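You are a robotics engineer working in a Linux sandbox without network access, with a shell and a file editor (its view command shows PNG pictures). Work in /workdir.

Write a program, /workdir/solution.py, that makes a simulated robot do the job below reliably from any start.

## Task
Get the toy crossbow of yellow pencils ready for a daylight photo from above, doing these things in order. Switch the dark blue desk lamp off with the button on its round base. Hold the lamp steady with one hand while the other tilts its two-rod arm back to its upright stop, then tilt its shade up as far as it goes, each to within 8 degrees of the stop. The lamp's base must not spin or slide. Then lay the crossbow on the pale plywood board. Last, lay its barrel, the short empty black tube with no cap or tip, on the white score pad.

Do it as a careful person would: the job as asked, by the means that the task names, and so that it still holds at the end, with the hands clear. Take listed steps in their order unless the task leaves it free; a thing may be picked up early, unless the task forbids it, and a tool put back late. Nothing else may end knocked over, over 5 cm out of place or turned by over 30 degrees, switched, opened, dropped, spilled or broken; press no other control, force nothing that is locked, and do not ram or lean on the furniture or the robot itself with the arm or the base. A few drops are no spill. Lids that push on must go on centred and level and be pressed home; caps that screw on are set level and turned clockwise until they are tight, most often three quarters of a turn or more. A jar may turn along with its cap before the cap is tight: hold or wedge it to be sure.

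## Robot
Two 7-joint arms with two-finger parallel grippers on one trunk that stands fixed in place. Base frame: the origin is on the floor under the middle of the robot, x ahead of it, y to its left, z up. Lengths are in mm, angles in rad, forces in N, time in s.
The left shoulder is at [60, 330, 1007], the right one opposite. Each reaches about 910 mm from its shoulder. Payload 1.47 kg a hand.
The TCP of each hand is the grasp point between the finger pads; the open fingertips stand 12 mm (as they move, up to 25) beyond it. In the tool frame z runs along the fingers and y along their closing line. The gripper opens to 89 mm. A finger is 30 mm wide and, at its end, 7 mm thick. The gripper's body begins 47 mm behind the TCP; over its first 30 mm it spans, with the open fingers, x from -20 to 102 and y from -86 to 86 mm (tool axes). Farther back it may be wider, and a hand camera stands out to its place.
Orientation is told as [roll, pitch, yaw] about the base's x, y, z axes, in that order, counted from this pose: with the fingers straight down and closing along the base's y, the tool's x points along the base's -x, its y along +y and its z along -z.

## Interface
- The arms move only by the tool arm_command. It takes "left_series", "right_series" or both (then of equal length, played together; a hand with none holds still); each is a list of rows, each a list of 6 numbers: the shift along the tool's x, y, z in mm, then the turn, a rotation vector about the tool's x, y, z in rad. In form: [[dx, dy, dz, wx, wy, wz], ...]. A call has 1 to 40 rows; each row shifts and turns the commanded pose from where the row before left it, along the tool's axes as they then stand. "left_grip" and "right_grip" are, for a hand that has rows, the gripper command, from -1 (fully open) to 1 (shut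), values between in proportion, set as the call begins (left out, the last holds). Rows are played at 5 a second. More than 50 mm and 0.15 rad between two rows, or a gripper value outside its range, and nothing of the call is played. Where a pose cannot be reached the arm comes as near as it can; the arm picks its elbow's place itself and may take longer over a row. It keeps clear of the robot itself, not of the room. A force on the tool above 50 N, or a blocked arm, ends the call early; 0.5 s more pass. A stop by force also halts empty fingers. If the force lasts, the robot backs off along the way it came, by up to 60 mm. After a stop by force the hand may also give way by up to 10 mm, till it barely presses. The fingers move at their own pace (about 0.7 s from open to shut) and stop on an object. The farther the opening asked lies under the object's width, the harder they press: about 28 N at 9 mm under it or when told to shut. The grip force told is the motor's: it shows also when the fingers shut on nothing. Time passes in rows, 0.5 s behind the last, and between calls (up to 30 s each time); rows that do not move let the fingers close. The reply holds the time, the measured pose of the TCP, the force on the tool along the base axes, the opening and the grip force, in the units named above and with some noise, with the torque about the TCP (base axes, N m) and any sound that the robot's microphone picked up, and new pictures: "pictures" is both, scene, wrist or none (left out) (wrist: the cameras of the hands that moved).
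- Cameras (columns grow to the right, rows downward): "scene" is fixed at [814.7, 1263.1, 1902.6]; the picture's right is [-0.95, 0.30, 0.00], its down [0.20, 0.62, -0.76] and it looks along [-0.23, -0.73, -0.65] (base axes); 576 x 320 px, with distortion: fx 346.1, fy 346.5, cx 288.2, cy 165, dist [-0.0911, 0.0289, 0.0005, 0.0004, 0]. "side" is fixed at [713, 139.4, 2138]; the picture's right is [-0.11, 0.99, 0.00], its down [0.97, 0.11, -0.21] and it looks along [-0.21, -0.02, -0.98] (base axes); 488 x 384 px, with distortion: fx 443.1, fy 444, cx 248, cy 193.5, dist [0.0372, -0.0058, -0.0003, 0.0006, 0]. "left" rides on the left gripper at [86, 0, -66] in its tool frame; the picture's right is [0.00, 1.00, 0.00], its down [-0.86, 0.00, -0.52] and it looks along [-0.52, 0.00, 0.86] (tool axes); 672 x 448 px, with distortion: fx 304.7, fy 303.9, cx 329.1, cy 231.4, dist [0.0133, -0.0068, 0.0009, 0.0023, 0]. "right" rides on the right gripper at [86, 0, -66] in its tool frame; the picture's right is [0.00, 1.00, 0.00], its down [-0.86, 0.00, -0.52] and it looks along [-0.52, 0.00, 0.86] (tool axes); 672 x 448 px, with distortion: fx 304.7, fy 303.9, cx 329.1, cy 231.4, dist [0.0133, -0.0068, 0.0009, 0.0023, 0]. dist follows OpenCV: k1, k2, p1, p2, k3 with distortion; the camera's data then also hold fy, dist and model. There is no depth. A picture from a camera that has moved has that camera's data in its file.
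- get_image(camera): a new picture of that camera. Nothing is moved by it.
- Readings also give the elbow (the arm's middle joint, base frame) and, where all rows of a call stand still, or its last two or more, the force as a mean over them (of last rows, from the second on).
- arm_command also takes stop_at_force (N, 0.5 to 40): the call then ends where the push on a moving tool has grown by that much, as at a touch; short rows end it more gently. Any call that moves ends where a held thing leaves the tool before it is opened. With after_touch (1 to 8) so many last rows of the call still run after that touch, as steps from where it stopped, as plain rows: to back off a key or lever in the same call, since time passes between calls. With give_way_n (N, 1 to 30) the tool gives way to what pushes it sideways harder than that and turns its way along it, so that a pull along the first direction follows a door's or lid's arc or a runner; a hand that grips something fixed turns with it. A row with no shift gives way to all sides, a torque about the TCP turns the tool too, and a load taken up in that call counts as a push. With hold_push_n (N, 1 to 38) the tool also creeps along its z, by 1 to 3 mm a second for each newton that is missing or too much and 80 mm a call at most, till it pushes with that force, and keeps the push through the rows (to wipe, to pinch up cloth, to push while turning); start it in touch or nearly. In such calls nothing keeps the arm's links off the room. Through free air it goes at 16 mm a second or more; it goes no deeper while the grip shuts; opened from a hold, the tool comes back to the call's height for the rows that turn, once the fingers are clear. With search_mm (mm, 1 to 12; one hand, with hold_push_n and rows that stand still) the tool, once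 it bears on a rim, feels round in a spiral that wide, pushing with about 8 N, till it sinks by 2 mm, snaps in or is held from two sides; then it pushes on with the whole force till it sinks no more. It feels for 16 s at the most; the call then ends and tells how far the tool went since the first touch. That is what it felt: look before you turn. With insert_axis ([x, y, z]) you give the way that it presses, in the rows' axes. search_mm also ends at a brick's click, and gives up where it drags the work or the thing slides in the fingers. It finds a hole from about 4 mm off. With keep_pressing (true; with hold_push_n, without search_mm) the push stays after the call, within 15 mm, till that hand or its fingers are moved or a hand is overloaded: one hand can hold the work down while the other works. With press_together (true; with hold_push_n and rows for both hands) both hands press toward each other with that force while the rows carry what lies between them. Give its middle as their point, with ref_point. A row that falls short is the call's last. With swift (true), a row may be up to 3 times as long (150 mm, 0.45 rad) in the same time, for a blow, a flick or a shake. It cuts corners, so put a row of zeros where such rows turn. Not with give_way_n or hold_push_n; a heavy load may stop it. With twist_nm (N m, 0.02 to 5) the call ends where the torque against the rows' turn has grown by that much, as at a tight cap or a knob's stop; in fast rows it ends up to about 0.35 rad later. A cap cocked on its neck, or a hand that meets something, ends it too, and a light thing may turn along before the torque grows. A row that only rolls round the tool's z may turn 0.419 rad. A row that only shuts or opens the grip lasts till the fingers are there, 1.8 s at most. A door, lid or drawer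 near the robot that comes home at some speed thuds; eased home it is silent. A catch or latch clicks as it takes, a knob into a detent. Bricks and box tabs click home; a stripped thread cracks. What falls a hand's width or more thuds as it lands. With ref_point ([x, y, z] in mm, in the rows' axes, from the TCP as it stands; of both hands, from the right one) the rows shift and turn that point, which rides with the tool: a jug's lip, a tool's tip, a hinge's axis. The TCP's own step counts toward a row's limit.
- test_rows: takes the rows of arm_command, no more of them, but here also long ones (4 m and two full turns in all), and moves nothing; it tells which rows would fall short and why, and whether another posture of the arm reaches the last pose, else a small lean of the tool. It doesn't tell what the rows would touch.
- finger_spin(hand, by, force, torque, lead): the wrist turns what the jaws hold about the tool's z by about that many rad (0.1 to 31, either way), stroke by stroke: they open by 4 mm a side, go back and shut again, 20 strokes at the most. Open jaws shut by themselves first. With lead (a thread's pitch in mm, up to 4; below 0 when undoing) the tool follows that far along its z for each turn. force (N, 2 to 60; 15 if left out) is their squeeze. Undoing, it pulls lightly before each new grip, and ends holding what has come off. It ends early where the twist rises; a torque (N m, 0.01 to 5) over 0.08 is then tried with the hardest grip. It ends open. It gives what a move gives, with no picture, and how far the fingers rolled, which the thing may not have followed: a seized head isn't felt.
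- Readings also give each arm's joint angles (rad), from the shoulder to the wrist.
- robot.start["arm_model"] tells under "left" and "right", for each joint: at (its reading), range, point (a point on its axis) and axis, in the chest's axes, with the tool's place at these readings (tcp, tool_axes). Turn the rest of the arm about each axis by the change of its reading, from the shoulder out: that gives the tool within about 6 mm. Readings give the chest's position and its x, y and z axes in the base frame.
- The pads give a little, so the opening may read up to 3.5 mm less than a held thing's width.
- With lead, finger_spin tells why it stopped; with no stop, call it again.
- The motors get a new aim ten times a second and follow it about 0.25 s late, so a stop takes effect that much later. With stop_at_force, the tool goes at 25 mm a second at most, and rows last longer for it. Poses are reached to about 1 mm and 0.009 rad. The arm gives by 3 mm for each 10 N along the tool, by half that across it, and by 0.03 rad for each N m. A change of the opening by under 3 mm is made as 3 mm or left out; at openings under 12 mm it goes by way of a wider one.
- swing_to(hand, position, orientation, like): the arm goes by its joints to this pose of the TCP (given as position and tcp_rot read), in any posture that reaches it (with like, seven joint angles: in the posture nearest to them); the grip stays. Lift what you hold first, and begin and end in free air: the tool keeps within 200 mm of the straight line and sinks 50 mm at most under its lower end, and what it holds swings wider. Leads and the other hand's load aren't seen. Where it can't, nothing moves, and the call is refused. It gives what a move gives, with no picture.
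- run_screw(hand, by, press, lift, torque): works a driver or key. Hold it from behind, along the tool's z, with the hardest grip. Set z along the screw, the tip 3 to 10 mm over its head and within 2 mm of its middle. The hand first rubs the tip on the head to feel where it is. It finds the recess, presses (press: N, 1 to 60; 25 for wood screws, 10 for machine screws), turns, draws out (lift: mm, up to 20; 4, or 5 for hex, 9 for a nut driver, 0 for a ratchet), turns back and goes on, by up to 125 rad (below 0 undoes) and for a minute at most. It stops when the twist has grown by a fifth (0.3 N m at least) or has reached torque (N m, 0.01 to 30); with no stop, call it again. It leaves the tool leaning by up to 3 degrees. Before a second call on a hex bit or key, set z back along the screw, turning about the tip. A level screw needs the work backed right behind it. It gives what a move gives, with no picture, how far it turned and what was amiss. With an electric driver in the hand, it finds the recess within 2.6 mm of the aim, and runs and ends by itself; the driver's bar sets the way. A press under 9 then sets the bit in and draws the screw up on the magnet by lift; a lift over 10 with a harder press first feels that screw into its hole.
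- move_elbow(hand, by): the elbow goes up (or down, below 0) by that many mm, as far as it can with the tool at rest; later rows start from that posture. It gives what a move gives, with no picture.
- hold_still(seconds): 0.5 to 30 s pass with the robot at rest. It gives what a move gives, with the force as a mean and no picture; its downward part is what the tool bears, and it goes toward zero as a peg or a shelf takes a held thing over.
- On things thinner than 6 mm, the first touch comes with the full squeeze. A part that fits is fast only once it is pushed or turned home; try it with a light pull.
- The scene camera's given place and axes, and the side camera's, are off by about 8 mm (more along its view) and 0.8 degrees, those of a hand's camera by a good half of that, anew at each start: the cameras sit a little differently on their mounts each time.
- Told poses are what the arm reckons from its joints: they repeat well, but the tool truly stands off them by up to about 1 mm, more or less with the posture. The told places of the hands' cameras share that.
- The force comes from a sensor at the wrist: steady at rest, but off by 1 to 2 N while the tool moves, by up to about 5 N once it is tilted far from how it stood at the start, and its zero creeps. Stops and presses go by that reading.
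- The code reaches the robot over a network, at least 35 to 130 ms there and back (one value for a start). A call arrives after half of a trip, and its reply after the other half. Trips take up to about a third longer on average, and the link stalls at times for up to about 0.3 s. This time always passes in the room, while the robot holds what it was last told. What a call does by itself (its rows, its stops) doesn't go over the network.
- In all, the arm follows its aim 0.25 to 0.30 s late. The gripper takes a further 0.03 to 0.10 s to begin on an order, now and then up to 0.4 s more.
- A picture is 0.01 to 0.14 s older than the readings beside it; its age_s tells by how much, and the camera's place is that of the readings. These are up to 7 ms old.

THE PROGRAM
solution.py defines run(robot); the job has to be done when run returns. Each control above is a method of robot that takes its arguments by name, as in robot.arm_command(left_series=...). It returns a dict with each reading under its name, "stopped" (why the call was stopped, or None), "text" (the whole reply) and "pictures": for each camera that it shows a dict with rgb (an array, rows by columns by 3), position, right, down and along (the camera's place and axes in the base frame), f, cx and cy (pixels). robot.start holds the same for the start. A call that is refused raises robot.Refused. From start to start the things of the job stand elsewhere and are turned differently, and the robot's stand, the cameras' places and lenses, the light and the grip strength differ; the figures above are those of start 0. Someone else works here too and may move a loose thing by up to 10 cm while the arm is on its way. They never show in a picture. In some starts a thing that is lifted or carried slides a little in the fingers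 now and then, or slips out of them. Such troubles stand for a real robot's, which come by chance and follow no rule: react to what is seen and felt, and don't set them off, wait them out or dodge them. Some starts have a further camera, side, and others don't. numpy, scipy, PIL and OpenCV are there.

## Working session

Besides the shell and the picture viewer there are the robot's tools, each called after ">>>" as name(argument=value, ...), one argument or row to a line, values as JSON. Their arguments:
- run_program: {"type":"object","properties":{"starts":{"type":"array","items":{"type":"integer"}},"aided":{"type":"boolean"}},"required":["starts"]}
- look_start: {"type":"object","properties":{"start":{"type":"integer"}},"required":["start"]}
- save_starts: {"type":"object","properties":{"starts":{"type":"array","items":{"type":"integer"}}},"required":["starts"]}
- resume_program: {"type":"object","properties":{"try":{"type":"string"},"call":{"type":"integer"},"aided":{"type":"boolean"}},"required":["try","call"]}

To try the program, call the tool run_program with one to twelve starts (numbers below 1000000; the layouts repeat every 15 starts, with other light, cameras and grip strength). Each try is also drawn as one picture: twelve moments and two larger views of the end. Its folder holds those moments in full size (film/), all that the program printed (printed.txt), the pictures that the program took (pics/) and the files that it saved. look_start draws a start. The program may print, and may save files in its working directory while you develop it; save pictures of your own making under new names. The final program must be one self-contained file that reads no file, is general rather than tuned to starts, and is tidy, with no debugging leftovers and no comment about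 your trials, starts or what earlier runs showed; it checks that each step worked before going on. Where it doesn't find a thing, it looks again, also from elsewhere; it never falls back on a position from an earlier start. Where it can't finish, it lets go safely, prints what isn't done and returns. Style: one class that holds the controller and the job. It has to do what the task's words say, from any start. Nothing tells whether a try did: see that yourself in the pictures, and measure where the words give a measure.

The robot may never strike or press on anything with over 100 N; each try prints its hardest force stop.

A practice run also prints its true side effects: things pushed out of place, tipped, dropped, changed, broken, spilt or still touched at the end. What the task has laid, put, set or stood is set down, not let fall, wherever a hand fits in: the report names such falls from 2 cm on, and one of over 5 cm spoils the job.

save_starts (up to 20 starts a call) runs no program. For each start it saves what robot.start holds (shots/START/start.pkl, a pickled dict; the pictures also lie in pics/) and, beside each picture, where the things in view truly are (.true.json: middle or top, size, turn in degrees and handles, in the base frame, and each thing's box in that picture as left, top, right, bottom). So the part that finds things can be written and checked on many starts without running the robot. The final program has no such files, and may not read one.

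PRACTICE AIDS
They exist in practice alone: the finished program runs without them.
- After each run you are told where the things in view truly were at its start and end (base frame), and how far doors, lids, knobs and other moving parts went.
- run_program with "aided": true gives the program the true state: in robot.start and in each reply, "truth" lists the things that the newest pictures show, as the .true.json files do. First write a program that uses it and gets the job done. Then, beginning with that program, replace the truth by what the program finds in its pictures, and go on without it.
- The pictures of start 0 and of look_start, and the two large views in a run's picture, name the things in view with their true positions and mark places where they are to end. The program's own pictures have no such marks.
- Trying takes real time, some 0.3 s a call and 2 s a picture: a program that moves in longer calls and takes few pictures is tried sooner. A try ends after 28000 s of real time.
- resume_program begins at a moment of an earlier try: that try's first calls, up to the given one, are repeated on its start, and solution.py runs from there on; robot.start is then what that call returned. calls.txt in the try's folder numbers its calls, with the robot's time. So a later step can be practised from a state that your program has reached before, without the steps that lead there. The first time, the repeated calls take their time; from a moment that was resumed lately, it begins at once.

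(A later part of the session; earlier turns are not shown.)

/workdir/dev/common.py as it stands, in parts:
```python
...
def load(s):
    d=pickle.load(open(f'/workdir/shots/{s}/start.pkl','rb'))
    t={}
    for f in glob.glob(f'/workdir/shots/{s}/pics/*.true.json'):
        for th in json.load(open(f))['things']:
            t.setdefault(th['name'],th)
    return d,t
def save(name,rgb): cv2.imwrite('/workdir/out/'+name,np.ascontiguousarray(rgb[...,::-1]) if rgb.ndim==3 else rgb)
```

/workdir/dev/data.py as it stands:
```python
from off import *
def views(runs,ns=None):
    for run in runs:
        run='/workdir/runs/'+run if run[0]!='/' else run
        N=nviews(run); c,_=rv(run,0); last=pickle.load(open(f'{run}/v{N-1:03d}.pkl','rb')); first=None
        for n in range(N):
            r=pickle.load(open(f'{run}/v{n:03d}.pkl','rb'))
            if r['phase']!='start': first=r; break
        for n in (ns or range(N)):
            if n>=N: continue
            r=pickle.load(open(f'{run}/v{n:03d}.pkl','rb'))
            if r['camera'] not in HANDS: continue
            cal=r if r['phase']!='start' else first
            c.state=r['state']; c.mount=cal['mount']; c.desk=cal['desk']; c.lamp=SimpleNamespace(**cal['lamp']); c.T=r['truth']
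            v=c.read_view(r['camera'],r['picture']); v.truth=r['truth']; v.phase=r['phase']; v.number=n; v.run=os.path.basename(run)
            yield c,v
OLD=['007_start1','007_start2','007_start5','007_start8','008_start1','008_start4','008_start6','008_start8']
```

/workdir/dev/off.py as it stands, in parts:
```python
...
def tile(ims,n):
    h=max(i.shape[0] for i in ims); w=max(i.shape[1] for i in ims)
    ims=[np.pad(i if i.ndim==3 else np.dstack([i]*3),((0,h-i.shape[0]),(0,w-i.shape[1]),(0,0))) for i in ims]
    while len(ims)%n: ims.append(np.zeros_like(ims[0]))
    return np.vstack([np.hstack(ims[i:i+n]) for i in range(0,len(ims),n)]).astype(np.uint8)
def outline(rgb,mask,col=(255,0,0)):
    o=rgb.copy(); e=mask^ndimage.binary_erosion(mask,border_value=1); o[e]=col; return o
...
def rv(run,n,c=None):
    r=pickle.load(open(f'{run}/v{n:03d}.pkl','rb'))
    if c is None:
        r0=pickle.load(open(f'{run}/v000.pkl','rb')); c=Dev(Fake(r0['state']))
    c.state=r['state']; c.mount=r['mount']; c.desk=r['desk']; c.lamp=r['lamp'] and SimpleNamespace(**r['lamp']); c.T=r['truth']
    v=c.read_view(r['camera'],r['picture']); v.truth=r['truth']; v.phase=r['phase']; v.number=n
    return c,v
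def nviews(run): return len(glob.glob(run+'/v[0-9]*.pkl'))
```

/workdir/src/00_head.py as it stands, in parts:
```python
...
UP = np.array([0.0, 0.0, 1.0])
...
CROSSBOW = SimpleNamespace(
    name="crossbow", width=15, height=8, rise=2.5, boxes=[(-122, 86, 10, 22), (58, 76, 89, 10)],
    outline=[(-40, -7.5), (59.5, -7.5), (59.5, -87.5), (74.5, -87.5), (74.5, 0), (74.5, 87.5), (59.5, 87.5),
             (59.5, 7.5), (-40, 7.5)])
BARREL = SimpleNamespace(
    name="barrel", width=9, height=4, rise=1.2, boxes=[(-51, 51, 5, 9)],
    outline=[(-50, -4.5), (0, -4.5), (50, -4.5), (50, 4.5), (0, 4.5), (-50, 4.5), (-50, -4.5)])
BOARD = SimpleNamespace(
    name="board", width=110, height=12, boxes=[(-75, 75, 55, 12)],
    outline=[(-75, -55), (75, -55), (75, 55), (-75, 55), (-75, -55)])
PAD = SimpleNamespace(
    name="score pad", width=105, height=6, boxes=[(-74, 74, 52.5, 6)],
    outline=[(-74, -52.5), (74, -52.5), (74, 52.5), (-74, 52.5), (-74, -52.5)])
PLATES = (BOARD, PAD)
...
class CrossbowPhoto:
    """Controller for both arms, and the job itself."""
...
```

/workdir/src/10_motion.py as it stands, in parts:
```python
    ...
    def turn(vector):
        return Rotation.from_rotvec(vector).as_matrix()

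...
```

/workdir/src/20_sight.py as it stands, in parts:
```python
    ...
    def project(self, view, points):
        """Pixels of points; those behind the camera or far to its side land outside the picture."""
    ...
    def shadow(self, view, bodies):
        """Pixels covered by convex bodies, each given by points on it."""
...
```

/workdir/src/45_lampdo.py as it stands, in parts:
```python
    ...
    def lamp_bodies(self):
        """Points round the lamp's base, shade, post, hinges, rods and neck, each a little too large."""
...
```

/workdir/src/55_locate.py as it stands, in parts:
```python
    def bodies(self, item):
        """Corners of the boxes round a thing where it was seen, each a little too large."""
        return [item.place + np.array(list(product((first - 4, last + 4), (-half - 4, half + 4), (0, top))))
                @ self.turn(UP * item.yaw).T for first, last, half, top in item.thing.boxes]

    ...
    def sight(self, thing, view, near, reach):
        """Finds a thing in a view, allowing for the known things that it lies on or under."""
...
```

```bash
cd /workdir && for s in 3 6 10; do echo == $s; grep -v "^    swi\|choose look\|route" runs/009_start$s/log.txt | grep -v "^    arm.*w=[0-9.]* *\(hold=.*\]\)\? *\({[^}]*}\)\? *$" | grep -v "FORCE'\] $" | cut -c1-190; done
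```

```text
== 3
[0] find_lamp [0, 1, 2, 3] 650.9 330.8 yaw 179.2 lean 33.8 bend 61.3 match 0.36 | err 0.9 0.8 yaw -0.8 lean 0.4 bend -0.3
[41] calib n 1697 med 0.87 desk 750.7 [ 0.59  2.32  0.34  0.11 -0.03  0.14] [-1.75 -0.64 -2.6   0.08  0.03 -0.02]
[41] find_lamp [1, 2, 4, 6, 7, 9, 5, 8] 649.2 329.5 yaw 179.4 lean 33.4 bend 61.9 match 0.77 | err -0.8 -0.5 yaw -0.6 lean 0.0 bend 0.3
[41]   choose plan_press left ('#79 cost 0.97 gap 28 ag 0.24', array([ 0.63,  0.67, -0.33,  1.46,  2.66, -0.73,  1.3 ])) 0.1s
[41]   choose plan_press right ('#69 cost 0.56 gap 31 ag 0.20', array([ 0.8 ,  0.91, -0.03,  1.19,  0.05,  0.41,  1.54])) 0.2s
[57]   choose plan_press right ('#88 cost 0.52 gap 35 ag 0.27', array([ 0.81,  0.86, -0.02,  1.43,  0.11,  0.01, -0.09])) 0.2s
[63] lamp_in_place -> True
[69] press_button right -> True
[74] dimming -> 0.6268266934202984
[79] switch_off -> 
[79]   choose plan_press right ('#68 cost 0.39 gap 39 ag 0.26', array([ 0.89,  0.84,  0.07,  1.34, -0.12,  0.33,  0.08])) 0.2s
[89] lamp_in_place -> True
[103] hold_lamp right -> True
[103]   choose plan_arm left ('#50 cost -1.92 gap 46 ag 0.23', array([-0.7 ,  0.5 ,  0.02,  1.7 ,  1.48,  1.99,  0.4 ])) 0.5s
[141] tilt_arm left -> True
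[141]   choose plan_shade left ('#22 cost 0.33 gap 37 ag 0.15', array([-0.06, -0.44,  0.02,  2.61, -0.09, -0.6 ,  1.66])) 0.5s
[175] tilt_shade left -> 
[182] release_lamp -> 
[202] find_lamp [14, 15] 648.8 329.5 yaw 179.5 lean -6.8 bend 11.1 match 0.69 | err -1.2 -0.5 yaw -0.5 lean 0.1 bend -0.5
[202] tilt_lamp -> 
[202] sight glimpses v5 board (400.3,695.0,751) yaw 101.8 match 1.00 seen 0.79 | err -0.7 0.0 yaw -0.2
[202] sight glimpses v8 board (236.8,-221.8,751) yaw 90.6 match 0.39 seen 0.42 | err -164.2 -916.8 yaw -11.4
[207] sight locate v16 board (403.8,695.1,751) yaw 102.3 match 1.00 seen 1.00 | err 2.8 0.1 yaw 0.3
[207] sight glimpses v5 crossbow (629.8,663.5,751) yaw 89.3 match 0.63 seen 1.00 | err 1.8 -1.5 yaw -0.7
[207] sight glimpses v8 crossbow (416.8,656.1,763) yaw 0.0 match 0.00 seen 0.00 | err -211.2 -8.9 yaw -90.0
[211] sight locate v17 crossbow (629.9,662.1,751) yaw 88.7 match 0.75 seen 1.00 | err 1.9 -2.9 yaw -1.3
[211]   choose plan_move left ('#40 cost -0.40 gap 50 ag 0.25', array([-0.41,  0.76, -0.19,  1.23,  0.14,  1.16,  0.95])) 0.3s
[211]   choose plan_move right None 0.1s
[211] plan_move ('left', {'flip': 3.141592653589793, 'lean': 0, 'roll': 0}, 'cost -0.40 gap 50 ag 0.25')
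[216] sight pick_up v18 crossbow (631.4,662.9,751) yaw 88.6 match 0.76 seen 1.00 | err 3.4 -2.1 yaw -1.4
[225] pick_up -> True
[225]   choose carry left ('#0 cost -0.01 gap 34 ag 0.26', array([-0.4 ,  0.84, -0.19,  1.27,  0.16,  1.04,  0.94])) 0.0s
[229] carry -> True
[230] sight carry_to_plate v19 board (406.7,680.8,751) yaw 101.3 match 0.81 seen 0.33 | err 5.7 -14.2 yaw -0.7
[230]   choose carry left ('#0 cost -0.24 gap 34 ag 0.39', array([-0.49,  0.35, -0.33,  2.1 ,  0.17,  0.72,  0.84])) 0.0s
[232] carry -> True
[233] sight carry_to_plate v20 board (400.9,708.4,751) yaw 101.7 match 0.77 seen 0.39 | err -0.1 13.4 yaw -0.3
[233]   choose carry left ('#0 cost -0.24 gap 34 ag 0.39', array([-0.47,  0.32, -0.33,  2.14,  0.16,  0.71,  0.86])) 0.0s
[234] carry -> True
[235] sight carry_to_plate v21 board (398.9,715.8,751) yaw 101.1 match 0.85 seen 0.35 | err -2.1 20.8 yaw -0.9
[235]   choose carry left ('#0 cost -0.24 gap 34 ag 0.39', array([-0.51,  0.37, -0.34,  2.07,  0.18,  0.73,  0.81])) 0.0s
[237] carry -> True
[238] sight carry_to_plate v22 board (402.9,699.1,751) yaw 102.3 match 0.86 seen 0.32 | err 1.9 4.1 yaw 0.3
[238] carry_to_plate -> False
[238]   choose carry left ('#0 cost 0.05 gap 34 ag 0.24', array([-0.53,  0.38, -0.34,  2.05,  0.18,  0.74,  0.78])) 0.0s
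[241] carry -> True
[248] put_down -> 
[253] sight locate v23 board (403.4,695.1,751) yaw 101.1 match 1.00 seen 1.00 | err 2.4 0.1 yaw -0.9
[255] sight locate v24 crossbow (630.2,659.9,751) yaw 88.7 match 0.75 seen 1.00 | err 2.2 -3.1 yaw -1.3
[255]   choose plan_move left ('#40 cost -0.45 gap 50 ag 0.25', array([-0.58,  0.75,  0.09,  1.24, -0.07,  1.15,  1.06])) 0.3s
[255]   choose plan_move right None 0.2s
[255] plan_move ('left', {'flip': 3.141592653589793, 'lean': 0, 'roll': 0}, 'cost -0.45 gap 50 ag 0.25')
[261] sight pick_up v25 crossbow (631.0,660.6,751) yaw 88.7 match 0.74 seen 1.00 | err 3.0 -2.4 yaw -1.3
[270] pick_up -> True
[270]   choose carry left ('#0 cost -0.11 gap 34 ag 0.26', array([-0.55,  0.82,  0.03,  1.29, -0.02,  1.03,  1.03])) 0.0s
[273] carry -> True
[274] sight carry_to_plate v26 board (401.4,702.1,751) yaw 100.9 match 0.87 seen 0.33 | err 0.4 7.1 yaw -1.1
[274]   choose carry left ('#0 cost -0.37 gap 34 ag 0.41', array([-0.72,  0.33, -0.09,  2.11,  0.05,  0.71,  0.92])) 0.0s
[276] carry -> True
[276] sight carry_to_plate v27 board (404.7,688.9,751) yaw 101.3 match 0.90 seen 0.33 | err 3.7 -6.1 yaw -0.7
[276]   choose carry left ('#0 cost -0.38 gap 34 ag 0.41', array([-0.73,  0.34, -0.1 ,  2.09,  0.05,  0.71,  0.9 ])) 0.0s
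[278] carry -> True
[279] sight carry_to_plate v28 board (399.7,716.1,751) yaw 101.8 match 0.90 seen 0.36 | err -1.3 21.1 yaw -0.2
[279]   choose carry left ('#0 cost -0.36 gap 34 ag 0.40', array([-0.71,  0.32, -0.09,  2.12,  0.05,  0.7 ,  0.93])) 0.0s
[281] carry -> True
[282] sight carry_to_plate v29 board (401.8,704.4,751) yaw 102.0 match 0.91 seen 0.33 | err 0.8 9.4 yaw 0.0
[282] carry_to_plate -> False
[282]   choose carry left ('#0 cost -0.05 gap 34 ag 0.25', array([-0.75,  0.36, -0.11,  2.05,  0.06,  0.73,  0.88])) 0.0s
[285] carry -> True
[293] put_down -> 
[298] sight locate v30 board (403.8,696.2,751) yaw 102.3 match 1.00 seen 1.00 | err 2.8 1.2 yaw 0.3
[300] sight locate v31 crossbow (632.4,659.1,751) yaw 89.3 match 0.79 seen 1.00 | err 4.4 -1.9 yaw -0.7
[300]   choose plan_move left ('#40 cost -0.48 gap 50 ag 0.25', array([-0.48,  0.76, -0.06,  1.23,  0.05,  1.16,  1.01])) 0.3s
[300]   choose plan_move right None 0.2s
[300] plan_move ('left', {'flip': 3.141592653589793, 'lean': 0, 'roll': 0}, 'cost -0.48 gap 50 ag 0.25')
[306] sight pick_up v32 crossbow (632.0,659.1,751) yaw 89.1 match 0.75 seen 1.00 | err 4.0 -1.9 yaw -0.9
[314] pick_up -> True
[314]   choose carry left ('#0 cost -0.08 gap 34 ag 0.26', array([-0.47,  0.82, -0.07,  1.29,  0.06,  1.03,  1.  ])) 0.0s
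[318] carry -> True
[318] sight carry_to_plate v33 board (401.8,702.5,751) yaw 102.3 match 0.87 seen 0.33 | err 0.8 7.5 yaw 0.3
[318]   choose carry left ('#0 cost -0.31 gap 34 ag 0.40', array([-0.62,  0.34, -0.21,  2.1 ,  0.1 ,  0.71,  0.89])) 0.0s
[320] carry -> True
[321] sight carry_to_plate v34 board (404.7,689.2,751) yaw 101.8 match 0.87 seen 0.33 | err 3.7 -5.8 yaw -0.2
[321]   choose carry left ('#0 cost -0.32 gap 34 ag 0.41', array([-0.63,  0.35, -0.21,  2.09,  0.11,  0.72,  0.87])) 0.0s
[323] carry -> True
[323] sight carry_to_plate v35 board (399.7,716.5,751) yaw 102.0 match 0.85 seen 0.33 | err -1.3 21.5 yaw 0.0
[323]   choose carry left ('#0 cost -0.31 gap 34 ag 0.40', array([-0.6 ,  0.32, -0.21,  2.12,  0.1 ,  0.71,  0.9 ])) 0.0s
[325] carry -> True
[326] sight carry_to_plate v36 board (397.7,723.5,751) yaw 100.9 match 0.87 seen 0.33 | err -3.3 28.5 yaw -1.1
[326] carry_to_plate -> False
[326]   choose carry left ('#0 cost 0.00 gap 34 ag 0.24', array([-0.64,  0.37, -0.22,  2.05,  0.12,  0.73,  0.85])) 0.0s
[329] carry -> True
[337] put_down -> 
[341] sight locate v37 board (404.2,697.0,751) yaw 102.1 match 1.00 seen 1.00 | err 3.2 2.0 yaw 0.1
[345] sight locate v38 crossbow (633.7,659.6,751) yaw 89.8 match 0.77 seen 1.00 | err 4.0 -2.3 yaw -1.2
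[345]   choose plan_move left ('#40 cost -0.50 gap 50 ag 0.24', array([-0.54,  0.76,  0.04,  1.21, -0.03,  1.16,  1.06])) 0.2s
[345]   choose plan_move right None 0.1s
[345] plan_move ('left', {'flip': 3.141592653589793, 'lean': 0, 'roll': 0}, 'cost -0.50 gap 50 ag 0.24')
[350] sight pick_up v39 crossbow (633.3,659.6,751) yaw 89.5 match 0.74 seen 1.00 | err 3.6 -2.3 yaw -1.5
[359] pick_up -> True
[359]   choose carry left ('#0 cost -0.10 gap 34 ag 0.26', array([-0.54,  0.83,  0.03,  1.28, -0.03,  1.03,  1.05])) 0.0s
[362] carry -> True
[363] sight carry_to_plate v40 board (402.2,703.6,751) yaw 100.9 match 0.86 seen 0.33 | err 1.2 8.6 yaw -1.1
[363]   choose carry left ('#0 cost -0.37 gap 34 ag 0.41', array([-0.73,  0.33, -0.09,  2.09,  0.04,  0.71,  0.92])) 0.0s
[365] carry -> True
[365] sight carry_to_plate v41 board (404.7,691.1,751) yaw 102.4 match 0.84 seen 0.35 | err 3.7 -3.9 yaw 0.4
[365]   choose carry left ('#0 cost -0.35 gap 34 ag 0.41', array([-0.74,  0.34, -0.09,  2.08,  0.05,  0.72,  0.89])) 0.0s
[367] carry -> True
[368] sight carry_to_plate v42 board (407.2,680.1,751) yaw 102.3 match 0.85 seen 0.33 | err 6.2 -14.9 yaw 0.3
[368]   choose carry left ('#0 cost -0.38 gap 34 ag 0.41', array([-0.72,  0.32, -0.09,  2.11,  0.05,  0.71,  0.94])) 0.0s
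[370] carry -> True
[370] sight carry_to_plate v43 board (400.7,710.4,751) yaw 102.2 match 0.83 seen 0.39 | err -0.3 15.4 yaw 0.2
[370] carry_to_plate -> False
[370]   choose carry left ('#0 cost -0.06 gap 34 ag 0.24', array([-0.7 ,  0.31, -0.09,  2.14,  0.04,  0.7 ,  0.96])) 0.0s
[374] carry -> True
[381] put_down -> 
[386] sight locate v44 board (403.4,696.6,751) yaw 101.8 match 1.00 seen 1.00 | err 2.4 1.6 yaw -0.2
[388] sight locate v45 crossbow (634.3,661.5,751) yaw 89.6 match 0.77 seen 1.00 | err 3.7 -1.5 yaw -1.4
[388]   choose plan_move left ('#40 cost -0.50 gap 50 ag 0.24', array([-0.54,  0.77,  0.03,  1.2 , -0.02,  1.17,  1.05])) 0.3s
[388]   choose plan_move right None 0.1s
[388] plan_move ('left', {'flip': 3.141592653589793, 'lean': 0, 'roll': 0}, 'cost -0.50 gap 50 ag 0.24')
[393] sight pick_up v46 crossbow (634.7,661.1,751) yaw 89.8 match 0.75 seen 1.00 | err 4.0 -1.9 yaw -1.2
[402] pick_up -> True
[402]   choose carry left ('#0 cost -0.11 gap 34 ag 0.26', array([-0.54,  0.84,  0.03,  1.27, -0.03,  1.04,  1.06])) 0.0s
[405] carry -> True
[406] sight carry_to_plate v47 board (405.9,682.2,751) yaw 102.3 match 0.90 seen 0.33 | err 4.9 -12.8 yaw 0.3
[406]   choose carry left ('#0 cost -0.38 gap 34 ag 0.41', array([-0.73,  0.33, -0.09,  2.11,  0.04,  0.71,  0.93])) 0.0s
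[408] carry -> True
[409] sight carry_to_plate v48 board (400.2,709.9,751) yaw 102.1 match 0.89 seen 0.39 | err -0.8 14.9 yaw 0.1
[409]   choose carry left ('#0 cost -0.37 gap 34 ag 0.41', array([-0.71,  0.3 , -0.09,  2.14,  0.04,  0.7 ,  0.97])) 0.0s
[410] carry -> True
[411] sight carry_to_plate v49 board (403.8,696.2,751) yaw 102.2 match 0.91 seen 0.33 | err 2.8 1.2 yaw 0.2
[411]   choose carry left ('#0 cost -0.37 gap 34 ag 0.41', array([-0.74,  0.35, -0.1 ,  2.07,  0.05,  0.72,  0.92])) 0.0s
[413] carry -> True
[414] sight carry_to_plate v50 board (406.3,681.9,751) yaw 102.3 match 0.90 seen 0.33 | err 5.3 -13.1 yaw 0.3
[414] carry_to_plate -> False
[414]   choose carry left ('#0 cost -0.05 gap 34 ag 0.24', array([-0.72,  0.33, -0.1 ,  2.1 ,  0.05,  0.71,  0.94])) 0.0s
[417] carry -> True
[426] put_down -> 
[430] sight locate v51 board (404.2,696.6,751) yaw 101.8 match 1.00 seen 1.00 | err 3.2 1.6 yaw -0.2
[434] sight locate v52 crossbow (636.4,661.9,751) yaw 90.4 match 0.79 seen 1.00 | err 3.7 -2.1 yaw -0.6
[434]   choose plan_move left ('#40 cost -0.49 gap 50 ag 0.24', array([-0.55,  0.78,  0.04,  1.19, -0.03,  1.17,  1.07])) 0.4s
[434]   choose plan_move right None 0.1s
[434] plan_move ('left', {'flip': 3.141592653589793, 'lean': 0, 'roll': 0}, 'cost -0.49 gap 50 ag 0.24')
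[440] sight pick_up v53 crossbow (636.0,661.5,751) yaw 89.8 match 0.73 seen 1.00 | err 3.3 -2.5 yaw -1.2
[449] pick_up -> True
[449]   choose carry left ('#0 cost -0.13 gap 34 ag 0.26', array([-0.52,  0.84,  0.  ,  1.25, -0.  ,  1.05,  1.05])) 0.0s
[452] carry -> True
[453] sight carry_to_plate v54 board (402.2,702.1,751) yaw 100.9 match 0.85 seen 0.33 | err 1.2 7.1 yaw -1.1
[453] carry_to_plate -> True
[460] put_down -> 
[464] sight locate v55 board (404.7,691.5,751) yaw 102.3 match 0.76 seen 0.72 | err 3.7 -3.5 yaw 0.3
[465] sight locate v56 crossbow (405.3,696.3,763) yaw 102.0 match 0.79 seen 1.00 | err 4.3 -2.3 yaw -1.0
[465] lay -> True
[465] sight glimpses v5 score pad (393.9,464.8,751) yaw 63.0 match 0.99 seen 1.00 | err -0.1 -0.2 yaw 0.0
[465] sight glimpses v8 score pad (393.2,462.2,751) yaw 62.8 match 1.00 seen 0.58 | err -0.8 -2.8 yaw -0.2
[469] sight locate v57 score pad (397.4,466.0,751) yaw 62.4 match 1.00 seen 1.00 | err 3.4 1.0 yaw -0.6
[469] sight glimpses v5 barrel (560.0,539.0,751) yaw 90.0 match 0.38 seen 1.00 | err 74.0 426.0 yaw 60.0
[469] sight glimpses v8 barrel (486.2,112.7,751) yaw 29.8 match 0.67 seen 1.00 | err 0.2 -0.3 yaw -0.2
[473] sight locate v58 barrel (488.6,112.1,751) yaw 29.6 match 0.59 seen 1.00 | err 2.6 -0.9 yaw -0.4
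[473]   choose plan_move left ('#40 cost -0.32 gap 50 ag 0.23', array([ 0.61,  0.16, -0.14,  2.14,  0.03,  0.84,  0.97])) 0.5s
[473]   choose plan_move right None 0.1s
[473] plan_move ('left', {'flip': 3.141592653589793, 'lean': 0, 'roll': 0}, 'cost -0.32 gap 50 ag 0.23')
[479] sight pick_up v59 barrel (486.7,111.0,751) yaw 30.2 match 0.67 seen 1.00 | err 0.7 -2.0 yaw 0.2
[487] pick_up -> True
[487]   choose carry left ('#0 cost 0.31 gap 34 ag 0.23', array([ 0.59,  0.27, -0.11,  2.19,  0.05,  0.68,  0.96])) 0.0s
[492] carry -> True
[493] sight carry_to_plate v60 score pad (396.6,463.2,751) yaw 63.5 match 0.97 seen 0.68 | err 2.6 -1.8 yaw 0.5
[493] carry_to_plate -> True
[500] put_down -> 
[504] sight locate v61 score pad (397.2,463.9,751) yaw 62.8 match 0.98 seen 0.97 | err 3.2 -1.1 yaw -0.2
[507] sight locate v62 barrel (400.6,467.3,757) yaw 62.2 match 0.89 seen 1.00 | err 4.6 0.3 yaw 0.2
[507] lay -> True
[511] sight locate v63 board (404.1,691.2,751) yaw 101.8 match 0.66 seen 0.72 | err 3.1 -3.8 yaw -0.2
[513] sight locate v64 crossbow (405.0,699.8,763) yaw 102.3 match 0.77 seen 0.99 | err 4.1 1.2 yaw -0.7
[513] lay -> False
[516] sight locate v65 score pad (397.3,466.2,751) yaw 62.8 match 1.00 seen 0.99 | err 3.3 1.2 yaw -0.2
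[518] sight locate v66 barrel (400.4,467.1,757) yaw 62.6 match 0.88 seen 1.00 | err 4.4 0.1 yaw 0.6
[518] lay -> False
Done: the lamp is off and tilted back, and the crossbow and its barrel are laid out.
== 6
[0] find_lamp [0, 1, 2, 3] 647.2 129.2 yaw 180.3 lean 32.9 bend 58.9 match 0.43 | err -2.8 -0.8 yaw 0.3 lean -0.5 bend -2.7
[33] calib n 3278 med 0.57 desk 750.3 [ 2.21 -3.53 -1.96 -0.41 -0.43  0.01] [-1.94  0.7  -9.27 -0.    0.13  0.  ]
[33] find_lamp [1, 2, 4, 6, 7, 9, 5, 8] 649.0 129.4 yaw 179.9 lean 33.3 bend 61.8 match 0.82 | err -1.0 -0.6 yaw -0.1 lean -0.1 bend 0.2
[33]   choose plan_press left ('#92 cost 1.39 gap 24 ag 0.28', array([ 1.39,  0.59, -0.9 ,  2.24,  0.15, -0.2 ,  0.52])) 0.1s
[33]   choose plan_press right ('#50 cost 0.06 gap 43 ag 0.35', array([ 0.65,  0.57, -0.09,  1.64,  0.09,  0.51, -1.63])) 0.2s
[50]   choose plan_press right ('#49 cost -0.05 gap 43 ag 0.36', array([ 0.56,  0.57,  0.01,  1.64, -0.01,  0.51,  1.58])) 0.2s
[59] lamp_in_place -> True
[66] press_button right -> True
[72] dimming -> 0.6376079423353076
[77] switch_off -> 
[77]   choose plan_press right ('#68 cost 0.47 gap 39 ag 0.17', array([ 0.78,  0.38, -0.01,  2.12,  0.02,  0.01, -0.02])) 0.2s
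[86] lamp_in_place -> True
[100] hold_lamp right -> True
[100]   choose plan_arm left ('#50 cost -1.98 gap 46 ag 0.36', array([-0.26,  0.21, -0.04,  2.11,  1.71,  1.71,  0.27])) 0.4s
[139] tilt_arm left -> True
[139]   choose plan_shade left ('#111 cost -0.15 gap 47 ag 0.22', array([ 0.56, -0.22,  0.02,  2.44, -2.63,  1.29, -0.46])) 0.6s
[183] tilt_shade left -> 
[192] release_lamp -> 
[212] find_lamp [14, 15] 648.8 131.0 yaw 180.5 lean -6.7 bend 13.7 match 0.80 | err -1.2 1.0 yaw 0.5 lean 0.2 bend 2.1
[212] tilt_lamp -> 
[212] sight glimpses v5 board (341.2,437.3,750) yaw 87.7 match 1.00 seen 1.00 | err -0.8 -1.7 yaw -0.3
[212] sight glimpses v8 board (950.5,64.8,750) yaw 93.5 match 0.00 seen 0.29 | err 608.5 -374.2 yaw 5.5
[218] sight locate v16 board (340.6,438.6,750) yaw 88.2 match 1.00 seen 1.00 | err -1.4 -0.4 yaw 0.2
[218] sight glimpses v5 crossbow (628.0,460.9,750) yaw 88.7 match 0.64 seen 1.00 | err 0.0 -4.1 yaw -1.3
[218] sight glimpses v8 crossbow (932.1,3.3,750) yaw 291.4 match 0.00 seen 0.08 | err 304.1 -461.7 yaw -158.6
[222] sight locate v17 crossbow (627.4,462.6,750) yaw 88.4 match 0.79 seen 1.00 | err -0.6 -2.4 yaw -1.6
[222]   choose plan_move left ('#40 cost -0.57 gap 50 ag 0.28', array([-0.2 ,  0.47, -0.04,  1.69,  0.02,  0.98,  1.3 ])) 0.3s
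[222]   choose plan_move right None 0.1s
[222] plan_move ('left', {'flip': 3.141592653589793, 'lean': 0, 'roll': 0}, 'cost -0.57 gap 50 ag 0.28')
[228] sight pick_up v18 crossbow (627.4,463.3,750) yaw 88.7 match 0.79 seen 1.00 | err -0.6 -1.7 yaw -1.3
[237] pick_up -> True
[237]   choose carry left ('#0 cost -0.33 gap 34 ag 0.28', array([-0.18,  0.56, -0.06,  1.74,  0.04,  0.84,  1.29])) 0.0s
[241] carry -> True
[242] sight carry_to_plate v19 board (340.4,423.4,750) yaw 88.2 match 1.00 seen 0.36 | err -1.6 -15.6 yaw 0.2
[242]   choose carry left ('#0 cost -0.29 gap 34 ag 0.28', array([-0.25, -0.27, -0.13,  2.84, -0.06,  0.58,  1.22])) 0.0s
[244] carry -> True
[244] sight carry_to_plate v20 board (340.7,439.8,750) yaw 88.0 match 0.94 seen 0.42 | err -1.3 0.8 yaw -0.0
[244]   choose carry left ('#0 cost -0.30 gap 34 ag 0.28', array([-0.23, -0.29, -0.1 ,  2.85, -0.05,  0.58,  1.26])) 0.0s
[246] carry -> True
[247] sight carry_to_plate v21 board (340.9,423.9,750) yaw 87.8 match 0.98 seen 0.36 | err -1.1 -15.1 yaw -0.2
[247]   choose carry left ('#0 cost -0.29 gap 34 ag 0.28', array([-0.25, -0.27, -0.13,  2.84, -0.06,  0.58,  1.21])) 0.0s
[249] carry -> True
[250] sight carry_to_plate v22 board (341.9,450.4,750) yaw 87.9 match 0.96 seen 0.40 | err -0.1 11.4 yaw -0.1
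[250] carry_to_plate -> False
[250]   choose carry left ('#0 cost -0.34 gap 34 ag 0.35', array([-0.23, -0.29, -0.1 ,  2.85, -0.05,  0.58,  1.25])) 0.0s
[254] carry -> True
[262] put_down -> 
[267] sight locate v23 board (340.6,438.6,750) yaw 87.8 match 1.00 seen 1.00 | err -1.4 -0.4 yaw -0.2
[269] sight locate v24 crossbow (624.2,462.6,750) yaw 88.4 match 0.78 seen 1.00 | err 0.2 -1.4 yaw -1.6
[269]   choose plan_move left ('#40 cost -0.50 gap 50 ag 0.28', array([-0.37,  0.47,  0.17,  1.71, -0.09,  0.97,  1.37])) 0.4s
[269]   choose plan_move right None 0.1s
[269] plan_move ('left', {'flip': 3.141592653589793, 'lean': 0, 'roll': 0}, 'cost -0.50 gap 50 ag 0.28')
[275] sight pick_up v25 crossbow (623.5,462.9,750) yaw 88.4 match 0.77 seen 1.00 | err -0.5 -1.1 yaw -1.6
[284] pick_up -> True
[284]   choose carry left ('#0 cost -0.29 gap 34 ag 0.28', array([-0.32,  0.55,  0.11,  1.76, -0.07,  0.84,  1.36])) 0.0s
[288] carry -> True
[289] sight carry_to_plate v26 board (341.2,424.2,750) yaw 87.8 match 0.95 seen 0.36 | err -0.8 -14.8 yaw -0.2
[289]   choose carry left ('#0 cost -0.34 gap 34 ag 0.29', array([-0.41, -0.26,  0.04,  2.83,  0.02,  0.57,  1.14])) 0.0s
[291] carry -> True
[292] sight carry_to_plate v27 board (341.4,452.9,750) yaw 88.2 match 0.99 seen 0.40 | err -0.6 13.9 yaw 0.2
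[292]   choose carry left ('#0 cost -0.31 gap 34 ag 0.28', array([-0.39, -0.28,  0.07,  2.85,  0.03,  0.58,  1.17])) 0.0s
[294] carry -> True
[294] sight carry_to_plate v28 board (341.3,440.4,750) yaw 88.2 match 1.00 seen 0.36 | err -0.7 1.4 yaw 0.2
[294]   choose carry left ('#0 cost -0.35 gap 34 ag 0.28', array([-0.43, -0.24,  0.02,  2.81,  0.01,  0.57,  1.11])) 0.0s
[296] carry -> True
[297] sight carry_to_plate v29 board (341.6,445.9,750) yaw 88.3 match 0.99 seen 0.35 | err -0.4 6.9 yaw 0.3
[297] carry_to_plate -> True
[304] put_down -> 
[309] sight locate v30 board (340.7,436.8,750) yaw 87.6 match 0.86 seen 0.72 | err -1.3 -2.2 yaw -0.4
[312] sight locate v31 crossbow (338.5,441.5,762) yaw 88.2 match 0.76 seen 1.00 | err -0.8 -1.4 yaw -0.8
[312] lay -> True
[312] sight glimpses v5 score pad (332.9,67.2,750) yaw 140.7 match 1.00 seen 0.46 | err -0.1 0.2 yaw -0.3
[312] sight glimpses v8 score pad (332.9,65.5,750) yaw 140.2 match 0.94 seen 0.86 | err -0.1 -1.5 yaw -0.8
[315] sight locate v32 score pad (331.9,66.4,750) yaw 140.0 match 0.99 seen 1.00 | err -1.1 -0.6 yaw -1.0
[315] sight glimpses v5 barrel (400.8,415.9,750) yaw 88.3 match 0.39 seen 1.00 | err -24.2 720.0 yaw 58.3
[315] sight glimpses v8 barrel (947.5,61.0,750) yaw 92.6 match 0.68 seen 0.69 | err 522.5 365.0 yaw 62.6
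[323] sight locate v33 barrel (1070.2,110.7,750) yaw 171.9 match 0.53 seen 1.00 | err 645.2 414.7 yaw -38.1
[336] sight glimpses v34 barrel (559.9,339.4,750) yaw 89.3 match 0.38 seen 1.00 | err 134.9 643.4 yaw 59.3
[340] sight glimpses v35 barrel (401.7,451.4,750) yaw 89.6 match 0.39 seen 1.00 | err -23.3 755.5 yaw 59.6
[347] sight glimpses v36 barrel (423.1,-303.5,750) yaw 28.9 match 0.74 seen 1.00 | err -1.9 0.5 yaw -1.1
[350] sight locate v37 barrel (423.9,-302.6,750) yaw 28.9 match 0.76 seen 1.00 | err -1.1 1.4 yaw -1.1
[350]   choose plan_move left None 0.1s
[350]   choose plan_move right ('#40 cost -0.28 gap 50 ag 0.29', array([ 0.14, -0.2 , -0.06,  2.56, -0.02,  0.78, -0.42])) 0.2s
[350] plan_move ('right', {'flip': 3.141592653589793, 'lean': 0, 'roll': 0}, 'cost -0.28 gap 50 ag 0.29')
[356] sight pick_up v38 barrel (424.3,-302.3,750) yaw 29.6 match 0.70 seen 1.00 | err -0.7 1.7 yaw -0.4
[366] pick_up -> True
[366]   choose carry right ('#0 cost 0.86 gap 34 ag 0.34', array([ 0.12, -0.05, -0.05,  2.62, -0.01,  0.58, -0.44])) 0.0s
[370] carry -> True
[371] sight carry_to_plate v39 score pad (332.9,67.8,750) yaw 139.3 match 0.99 seen 0.68 | err -0.1 0.8 yaw -1.7
[371] carry_to_plate -> True
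[379] put_down -> 
[387] sight locate v40 score pad (332.4,66.9,750) yaw 140.7 match 1.00 seen 0.97 | err -0.6 -0.1 yaw -0.3
[390] sight locate v41 barrel (329.4,65.4,756) yaw 141.3 match 0.90 seen 1.00 | err 0.4 -0.6 yaw 0.3
[390] lay -> True
[394] sight locate v42 board (341.6,437.3,750) yaw 88.2 match 0.94 seen 0.72 | err -0.4 -1.7 yaw 0.2
[396] sight locate v43 crossbow (339.0,440.9,762) yaw 88.2 match 0.76 seen 1.00 | err -0.3 -2.1 yaw -0.8
[396] lay -> False
[400] sight locate v44 score pad (332.5,66.7,750) yaw 140.9 match 0.99 seen 0.99 | err -0.5 -0.3 yaw -0.1
[402] sight locate v45 barrel (329.5,65.6,756) yaw 141.1 match 0.92 seen 1.00 | err 0.5 -0.4 yaw 0.1
[402] lay -> False
Done: the lamp is off and tilted back, and the crossbow and its barrel are laid out.
== 10
[0] find_lamp [0, 1, 2, 3] 703.3 175.2 yaw 179.6 lean 33.5 bend 60.8 match 0.43 | err 3.3 -4.8 yaw -0.4 lean 0.1 bend -0.8
[38] calib n 2062 med 0.83 desk 749.9 [2.66 1.17 0.31 0.09 0.25 0.2 ] [ 0.93 -5.61 -4.02  0.31 -0.04 -0.78]
[38] find_lamp [1, 2, 4, 6, 7, 9, 5, 8] 701.0 179.5 yaw 179.7 lean 33.3 bend 61.7 match 0.81 | err 1.0 -0.5 yaw -0.3 lean -0.1 bend 0.1
[38]   choose plan_press left ('#92 cost 1.34 gap 35 ag 0.13', array([ 1.21,  0.68, -0.74,  2.02,  0.94, -0.13, -0.21])) 0.1s
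[38]   choose plan_press right ('#49 cost 0.12 gap 43 ag 0.23', array([ 0.57,  0.83,  0.03,  1.2 , -0.03,  0.69,  1.59])) 0.2s
[54]   choose plan_press right ('#50 cost 0.03 gap 43 ag 0.23', array([ 0.59,  0.83,  0.01,  1.2 , -0.01,  0.69, -1.57])) 0.2s
[60] lamp_in_place -> True
[67] press_button right -> True
[71] dimming -> 0.6276231994852424
[75] switch_off -> 
[75]   choose plan_press right ('#68 cost 0.37 gap 39 ag 0.26', array([ 0.81,  0.58, -0.04,  1.8 ,  0.09,  0.14, -0.07])) 0.2s
[84] lamp_in_place -> True
[98] hold_lamp right -> True
[98]   choose plan_arm left ('#50 cost -1.93 gap 46 ag 0.25', array([-0.39,  0.41,  0.02,  1.85,  1.67,  1.74,  0.35])) 0.6s
[135] tilt_arm left -> True
[135]   choose plan_shade left ('#111 cost -0.05 gap 47 ag 0.17', array([ 0.39, -0.14, -0.01,  2.35, -2.79,  1.21, -0.32])) 0.5s
[177] tilt_shade left -> 
[185] release_lamp -> 
[204] find_lamp [14, 15] 700.4 181.1 yaw 180.3 lean -6.5 bend 13.6 match 0.79 | err 0.4 1.1 yaw 0.3 lean 0.4 bend 2.0
[204] tilt_lamp -> 
[204] sight glimpses v5 board (383.7,515.0,750) yaw 56.1 match 0.99 seen 0.93 | err 0.7 -1.0 yaw 0.1
[204] sight glimpses v8 board (566.5,230.6,750) yaw 93.5 match 0.00 seen 0.28 | err 183.5 -285.4 yaw 37.5
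[209] sight locate v16 board (383.9,515.5,750) yaw 56.3 match 1.00 seen 1.00 | err 0.9 -0.5 yaw 0.3
[209] sight glimpses v5 crossbow (680.0,512.0,750) yaw 88.7 match 0.65 seen 1.00 | err 2.0 -3.0 yaw -1.3
[209] sight glimpses v8 crossbow (618.6,482.2,750) yaw 0.0 match 0.00 seen 0.00 | err -59.4 -32.8 yaw -90.0
[214] sight locate v17 crossbow (679.7,512.9,750) yaw 88.9 match 0.79 seen 1.00 | err 1.7 -2.1 yaw -1.1
[214]   choose plan_move left ('#0 cost -0.34 gap 50 ag 0.27', array([-0.37,  0.7 ,  0.12,  1.33, -0.08,  1.12, -1.83])) 0.3s
[214]   choose plan_move right None 0.1s
[214] plan_move ('left', {'flip': 0, 'lean': 0, 'roll': 0}, 'cost -0.34 gap 50 ag 0.27')
[220] sight pick_up v18 crossbow (679.7,512.9,750) yaw 88.9 match 0.58 seen 0.65 | err 1.7 -2.1 yaw -1.1
[229] pick_up -> True
[229]   choose carry left ('#0 cost 0.26 gap 34 ag 0.29', array([-0.37,  0.77,  0.12,  1.38, -0.1 ,  0.99, -1.83])) 0.0s
[233] carry -> True
[234] sight carry_to_plate v19 board (384.1,516.1,750) yaw 55.6 match 0.97 seen 0.51 | err 1.1 0.1 yaw -0.4
[234] carry_to_plate -> True
[241] put_down -> 
[245] sight locate v20 board (380.6,511.5,750) yaw 55.9 match 0.78 seen 0.72 | err -2.4 -4.5 yaw -0.1
[248] sight locate v21 crossbow (383.8,516.4,762) yaw 56.8 match 0.70 seen 1.00 | err 0.3 -1.9 yaw -1.2
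[248] lay -> True
[248] sight glimpses v5 score pad (350.7,181.3,750) yaw 59.3 match 0.98 seen 0.54 | err 1.7 1.3 yaw -0.7
[248] sight glimpses v8 score pad (349.7,180.0,750) yaw 60.0 match 0.97 seen 1.00 | err 0.7 -0.0 yaw 0.0
[252] sight locate v22 score pad (349.5,179.7,750) yaw 60.2 match 1.00 seen 1.00 | err 0.5 -0.3 yaw 0.2
[252] sight glimpses v5 barrel (917.7,222.1,750) yaw 93.5 match 0.37 seen 0.94 | err 638.7 463.1 yaw 8.5
[252] sight glimpses v8 barrel (281.5,-244.5,750) yaw 82.4 match 0.64 seen 1.00 | err 2.5 -3.5 yaw -2.6
[262] sight locate v23 barrel (280.5,-242.2,750) yaw 82.2 match 0.43 seen 1.00 | err 1.5 -1.2 yaw -2.8
[264] sight locate v24 barrel (281.0,-240.9,750) yaw 83.1 match 0.52 seen 1.00 | err 2.0 0.1 yaw -1.9
[273] sight glimpses v25 barrel (852.2,244.7,750) yaw 89.1 match 0.76 seen 0.57 | err 573.2 485.7 yaw 4.1
[280] sight locate v26 barrel (922.1,223.8,750) yaw 92.4 match 0.29 seen 1.00 | err 643.1 464.8 yaw 7.4
[284] sight glimpses v27 barrel (575.5,344.1,750) yaw 90.7 match 0.37 seen 0.94 | err 296.5 585.1 yaw 5.7
[289] sight glimpses v28 barrel (316.6,574.1,750) yaw 91.5 match 0.36 seen 1.00 | err 37.6 815.1 yaw 6.5
[296] sight glimpses v29 barrel (282.5,-241.8,750) yaw 84.8 match 0.44 seen 1.00 | err 3.5 -0.8 yaw -0.2
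[298] sight locate v30 barrel (281.5,-242.0,750) yaw 82.8 match 0.59 seen 1.00 | err 2.5 -1.0 yaw -2.2
[298]   choose plan_move left ('#30 cost 2.13 gap 17 ag 0.18', array([ 1.11,  0.24,  0.01,  2.23,  1.21,  0.35, -1.67])) 0.1s
[298]   choose plan_move right ('#40 cost 0.47 gap 16 ag 0.27', array([ 0.91, -0.85, -0.58,  2.93, -0.5 ,  1.03, -0.67])) 0.2s
[298] plan_move ('right', {'flip': 3.141592653589793, 'lean': 0, 'roll': 0}, 'cost 0.47 gap 16 ag 0.27')
[305] sight pick_up v31 barrel (281.1,-242.8,750) yaw 82.2 match 0.61 seen 1.00 | err 2.1 -1.8 yaw -2.8
[314] pick_up -> True
[314]   choose carry right ('#0 cost 0.48 gap 25 ag 0.29', array([ 0.86, -0.62, -0.63,  3.02, -0.54,  0.72, -0.69])) 0.0s
[319] carry -> True
[320] sight carry_to_plate v32 score pad (349.0,180.0,750) yaw 60.2 match 1.00 seen 0.72 | err -0.0 -0.0 yaw 0.2
[320] carry_to_plate -> True
[327] put_down -> 
[336] sight locate v33 score pad (350.0,179.8,750) yaw 60.2 match 1.00 seen 0.94 | err 1.0 -0.2 yaw 0.2
[338] sight locate v34 barrel (352.0,180.5,756) yaw 61.1 match 0.90 seen 1.00 | err 2.0 -0.5 yaw 1.1
[338] lay -> True
[341] sight locate v35 board (381.5,512.0,750) yaw 56.5 match 0.78 seen 0.72 | err -1.5 -4.0 yaw 0.5
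[342] sight locate v36 crossbow (384.0,516.5,762) yaw 56.6 match 0.75 seen 1.00 | err 0.4 -1.8 yaw -1.4
[342] lay -> False
[346] sight locate v37 score pad (349.7,179.6,750) yaw 60.0 match 1.00 seen 0.97 | err 0.7 -0.4 yaw 0.0
[348] sight locate v38 barrel (351.4,180.2,756) yaw 61.1 match 0.91 seen 1.00 | err 1.4 -0.8 yaw 1.1
[348] lay -> False
Done: the lamp is off and tilted back, and the crossbow and its barrel are laid out.
```

View /workdir/runs/009_start0/film.png

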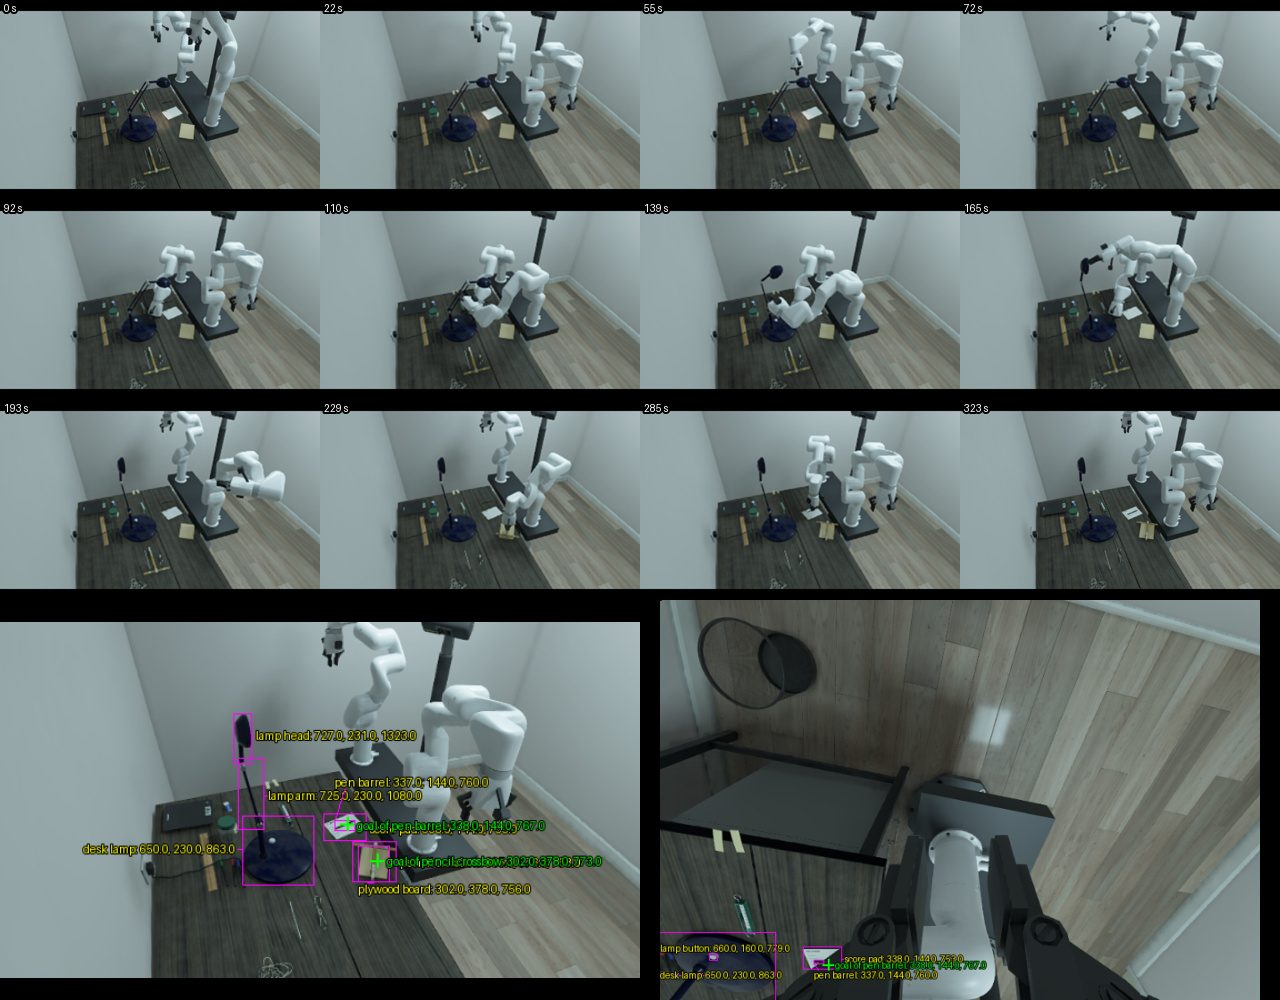

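```bash
cd /workdir/dev && cat >> data.py <<'E'
TH={t.name:t for t in (CROSSBOW,BARREL,BOARD,PAD)}
def sights(runs,pred=lambda r:True):
    for run in runs:
        run='/workdir/runs/'+run; c,_=rv(run,0); last=None
        with open(run+'/sights.pkl','rb') as f:
            while True:
                try: r=pickle.load(f)
                except EOFError: break
                if not pred(r): continue
                n=r['view']; rec=pickle.load(open(f'{run}/v{n:03d}.pkl','rb'))
                c,v=rv(run,n,c)
                if last is None: last=pickle.load(open(f'{run}/v{nviews(run)-1:03d}.pkl','rb'))
                c.mount,c.desk,c.lamp=last['mount'],last['desk'],SimpleNamespace(**last['lamp'])
                c.known={k:SimpleNamespace(**dict(x,thing=TH[k])) for k,x in r['known'].items()}
                v.run=os.path.basename(run); r['thing']=TH[r['thing']]
                yield c,v,SimpleNamespace(**r)
def draw(c,v,item,im,col=(255,0,0)):
    P=item.place+np.array([(*p,item.thing.height) for p in item.thing.outline])@c.turn(UP*item.yaw).T
    cv2.polylines(im,[np.round(c.project(v,P)).astype(np.int32)],False,col,1); return im
E
cat > t7.py <<'E'
from data import *
ims=[]
for run,n in (('009_start0',19),('009_start10',19),('009_start3',60),('009_start0',21),('009_start10',23),('009_start3',58)):
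    for c,v,r in sights([run],lambda r:r['view']==n):
        s=CrossbowPhoto.sight(c,r.thing,v,r.near,r.reach)
        cov=[b for i in c.known.values() if i.thing not in PLATES for b in c.bodies(i)] if r.thing in PLATES else []
        im=outline(v.rgb,v.free&~c.shadow(v,cov+c.lamp_bodies()),(255,255,0))
        ims.append(draw(c,v,s,im) if r.thing in PLATES else np.clip(im*1.5,0,255).astype(np.uint8))
save('t7.png',tile(ims,2))
E
python3 t7.py
```

```text
(no output)
```

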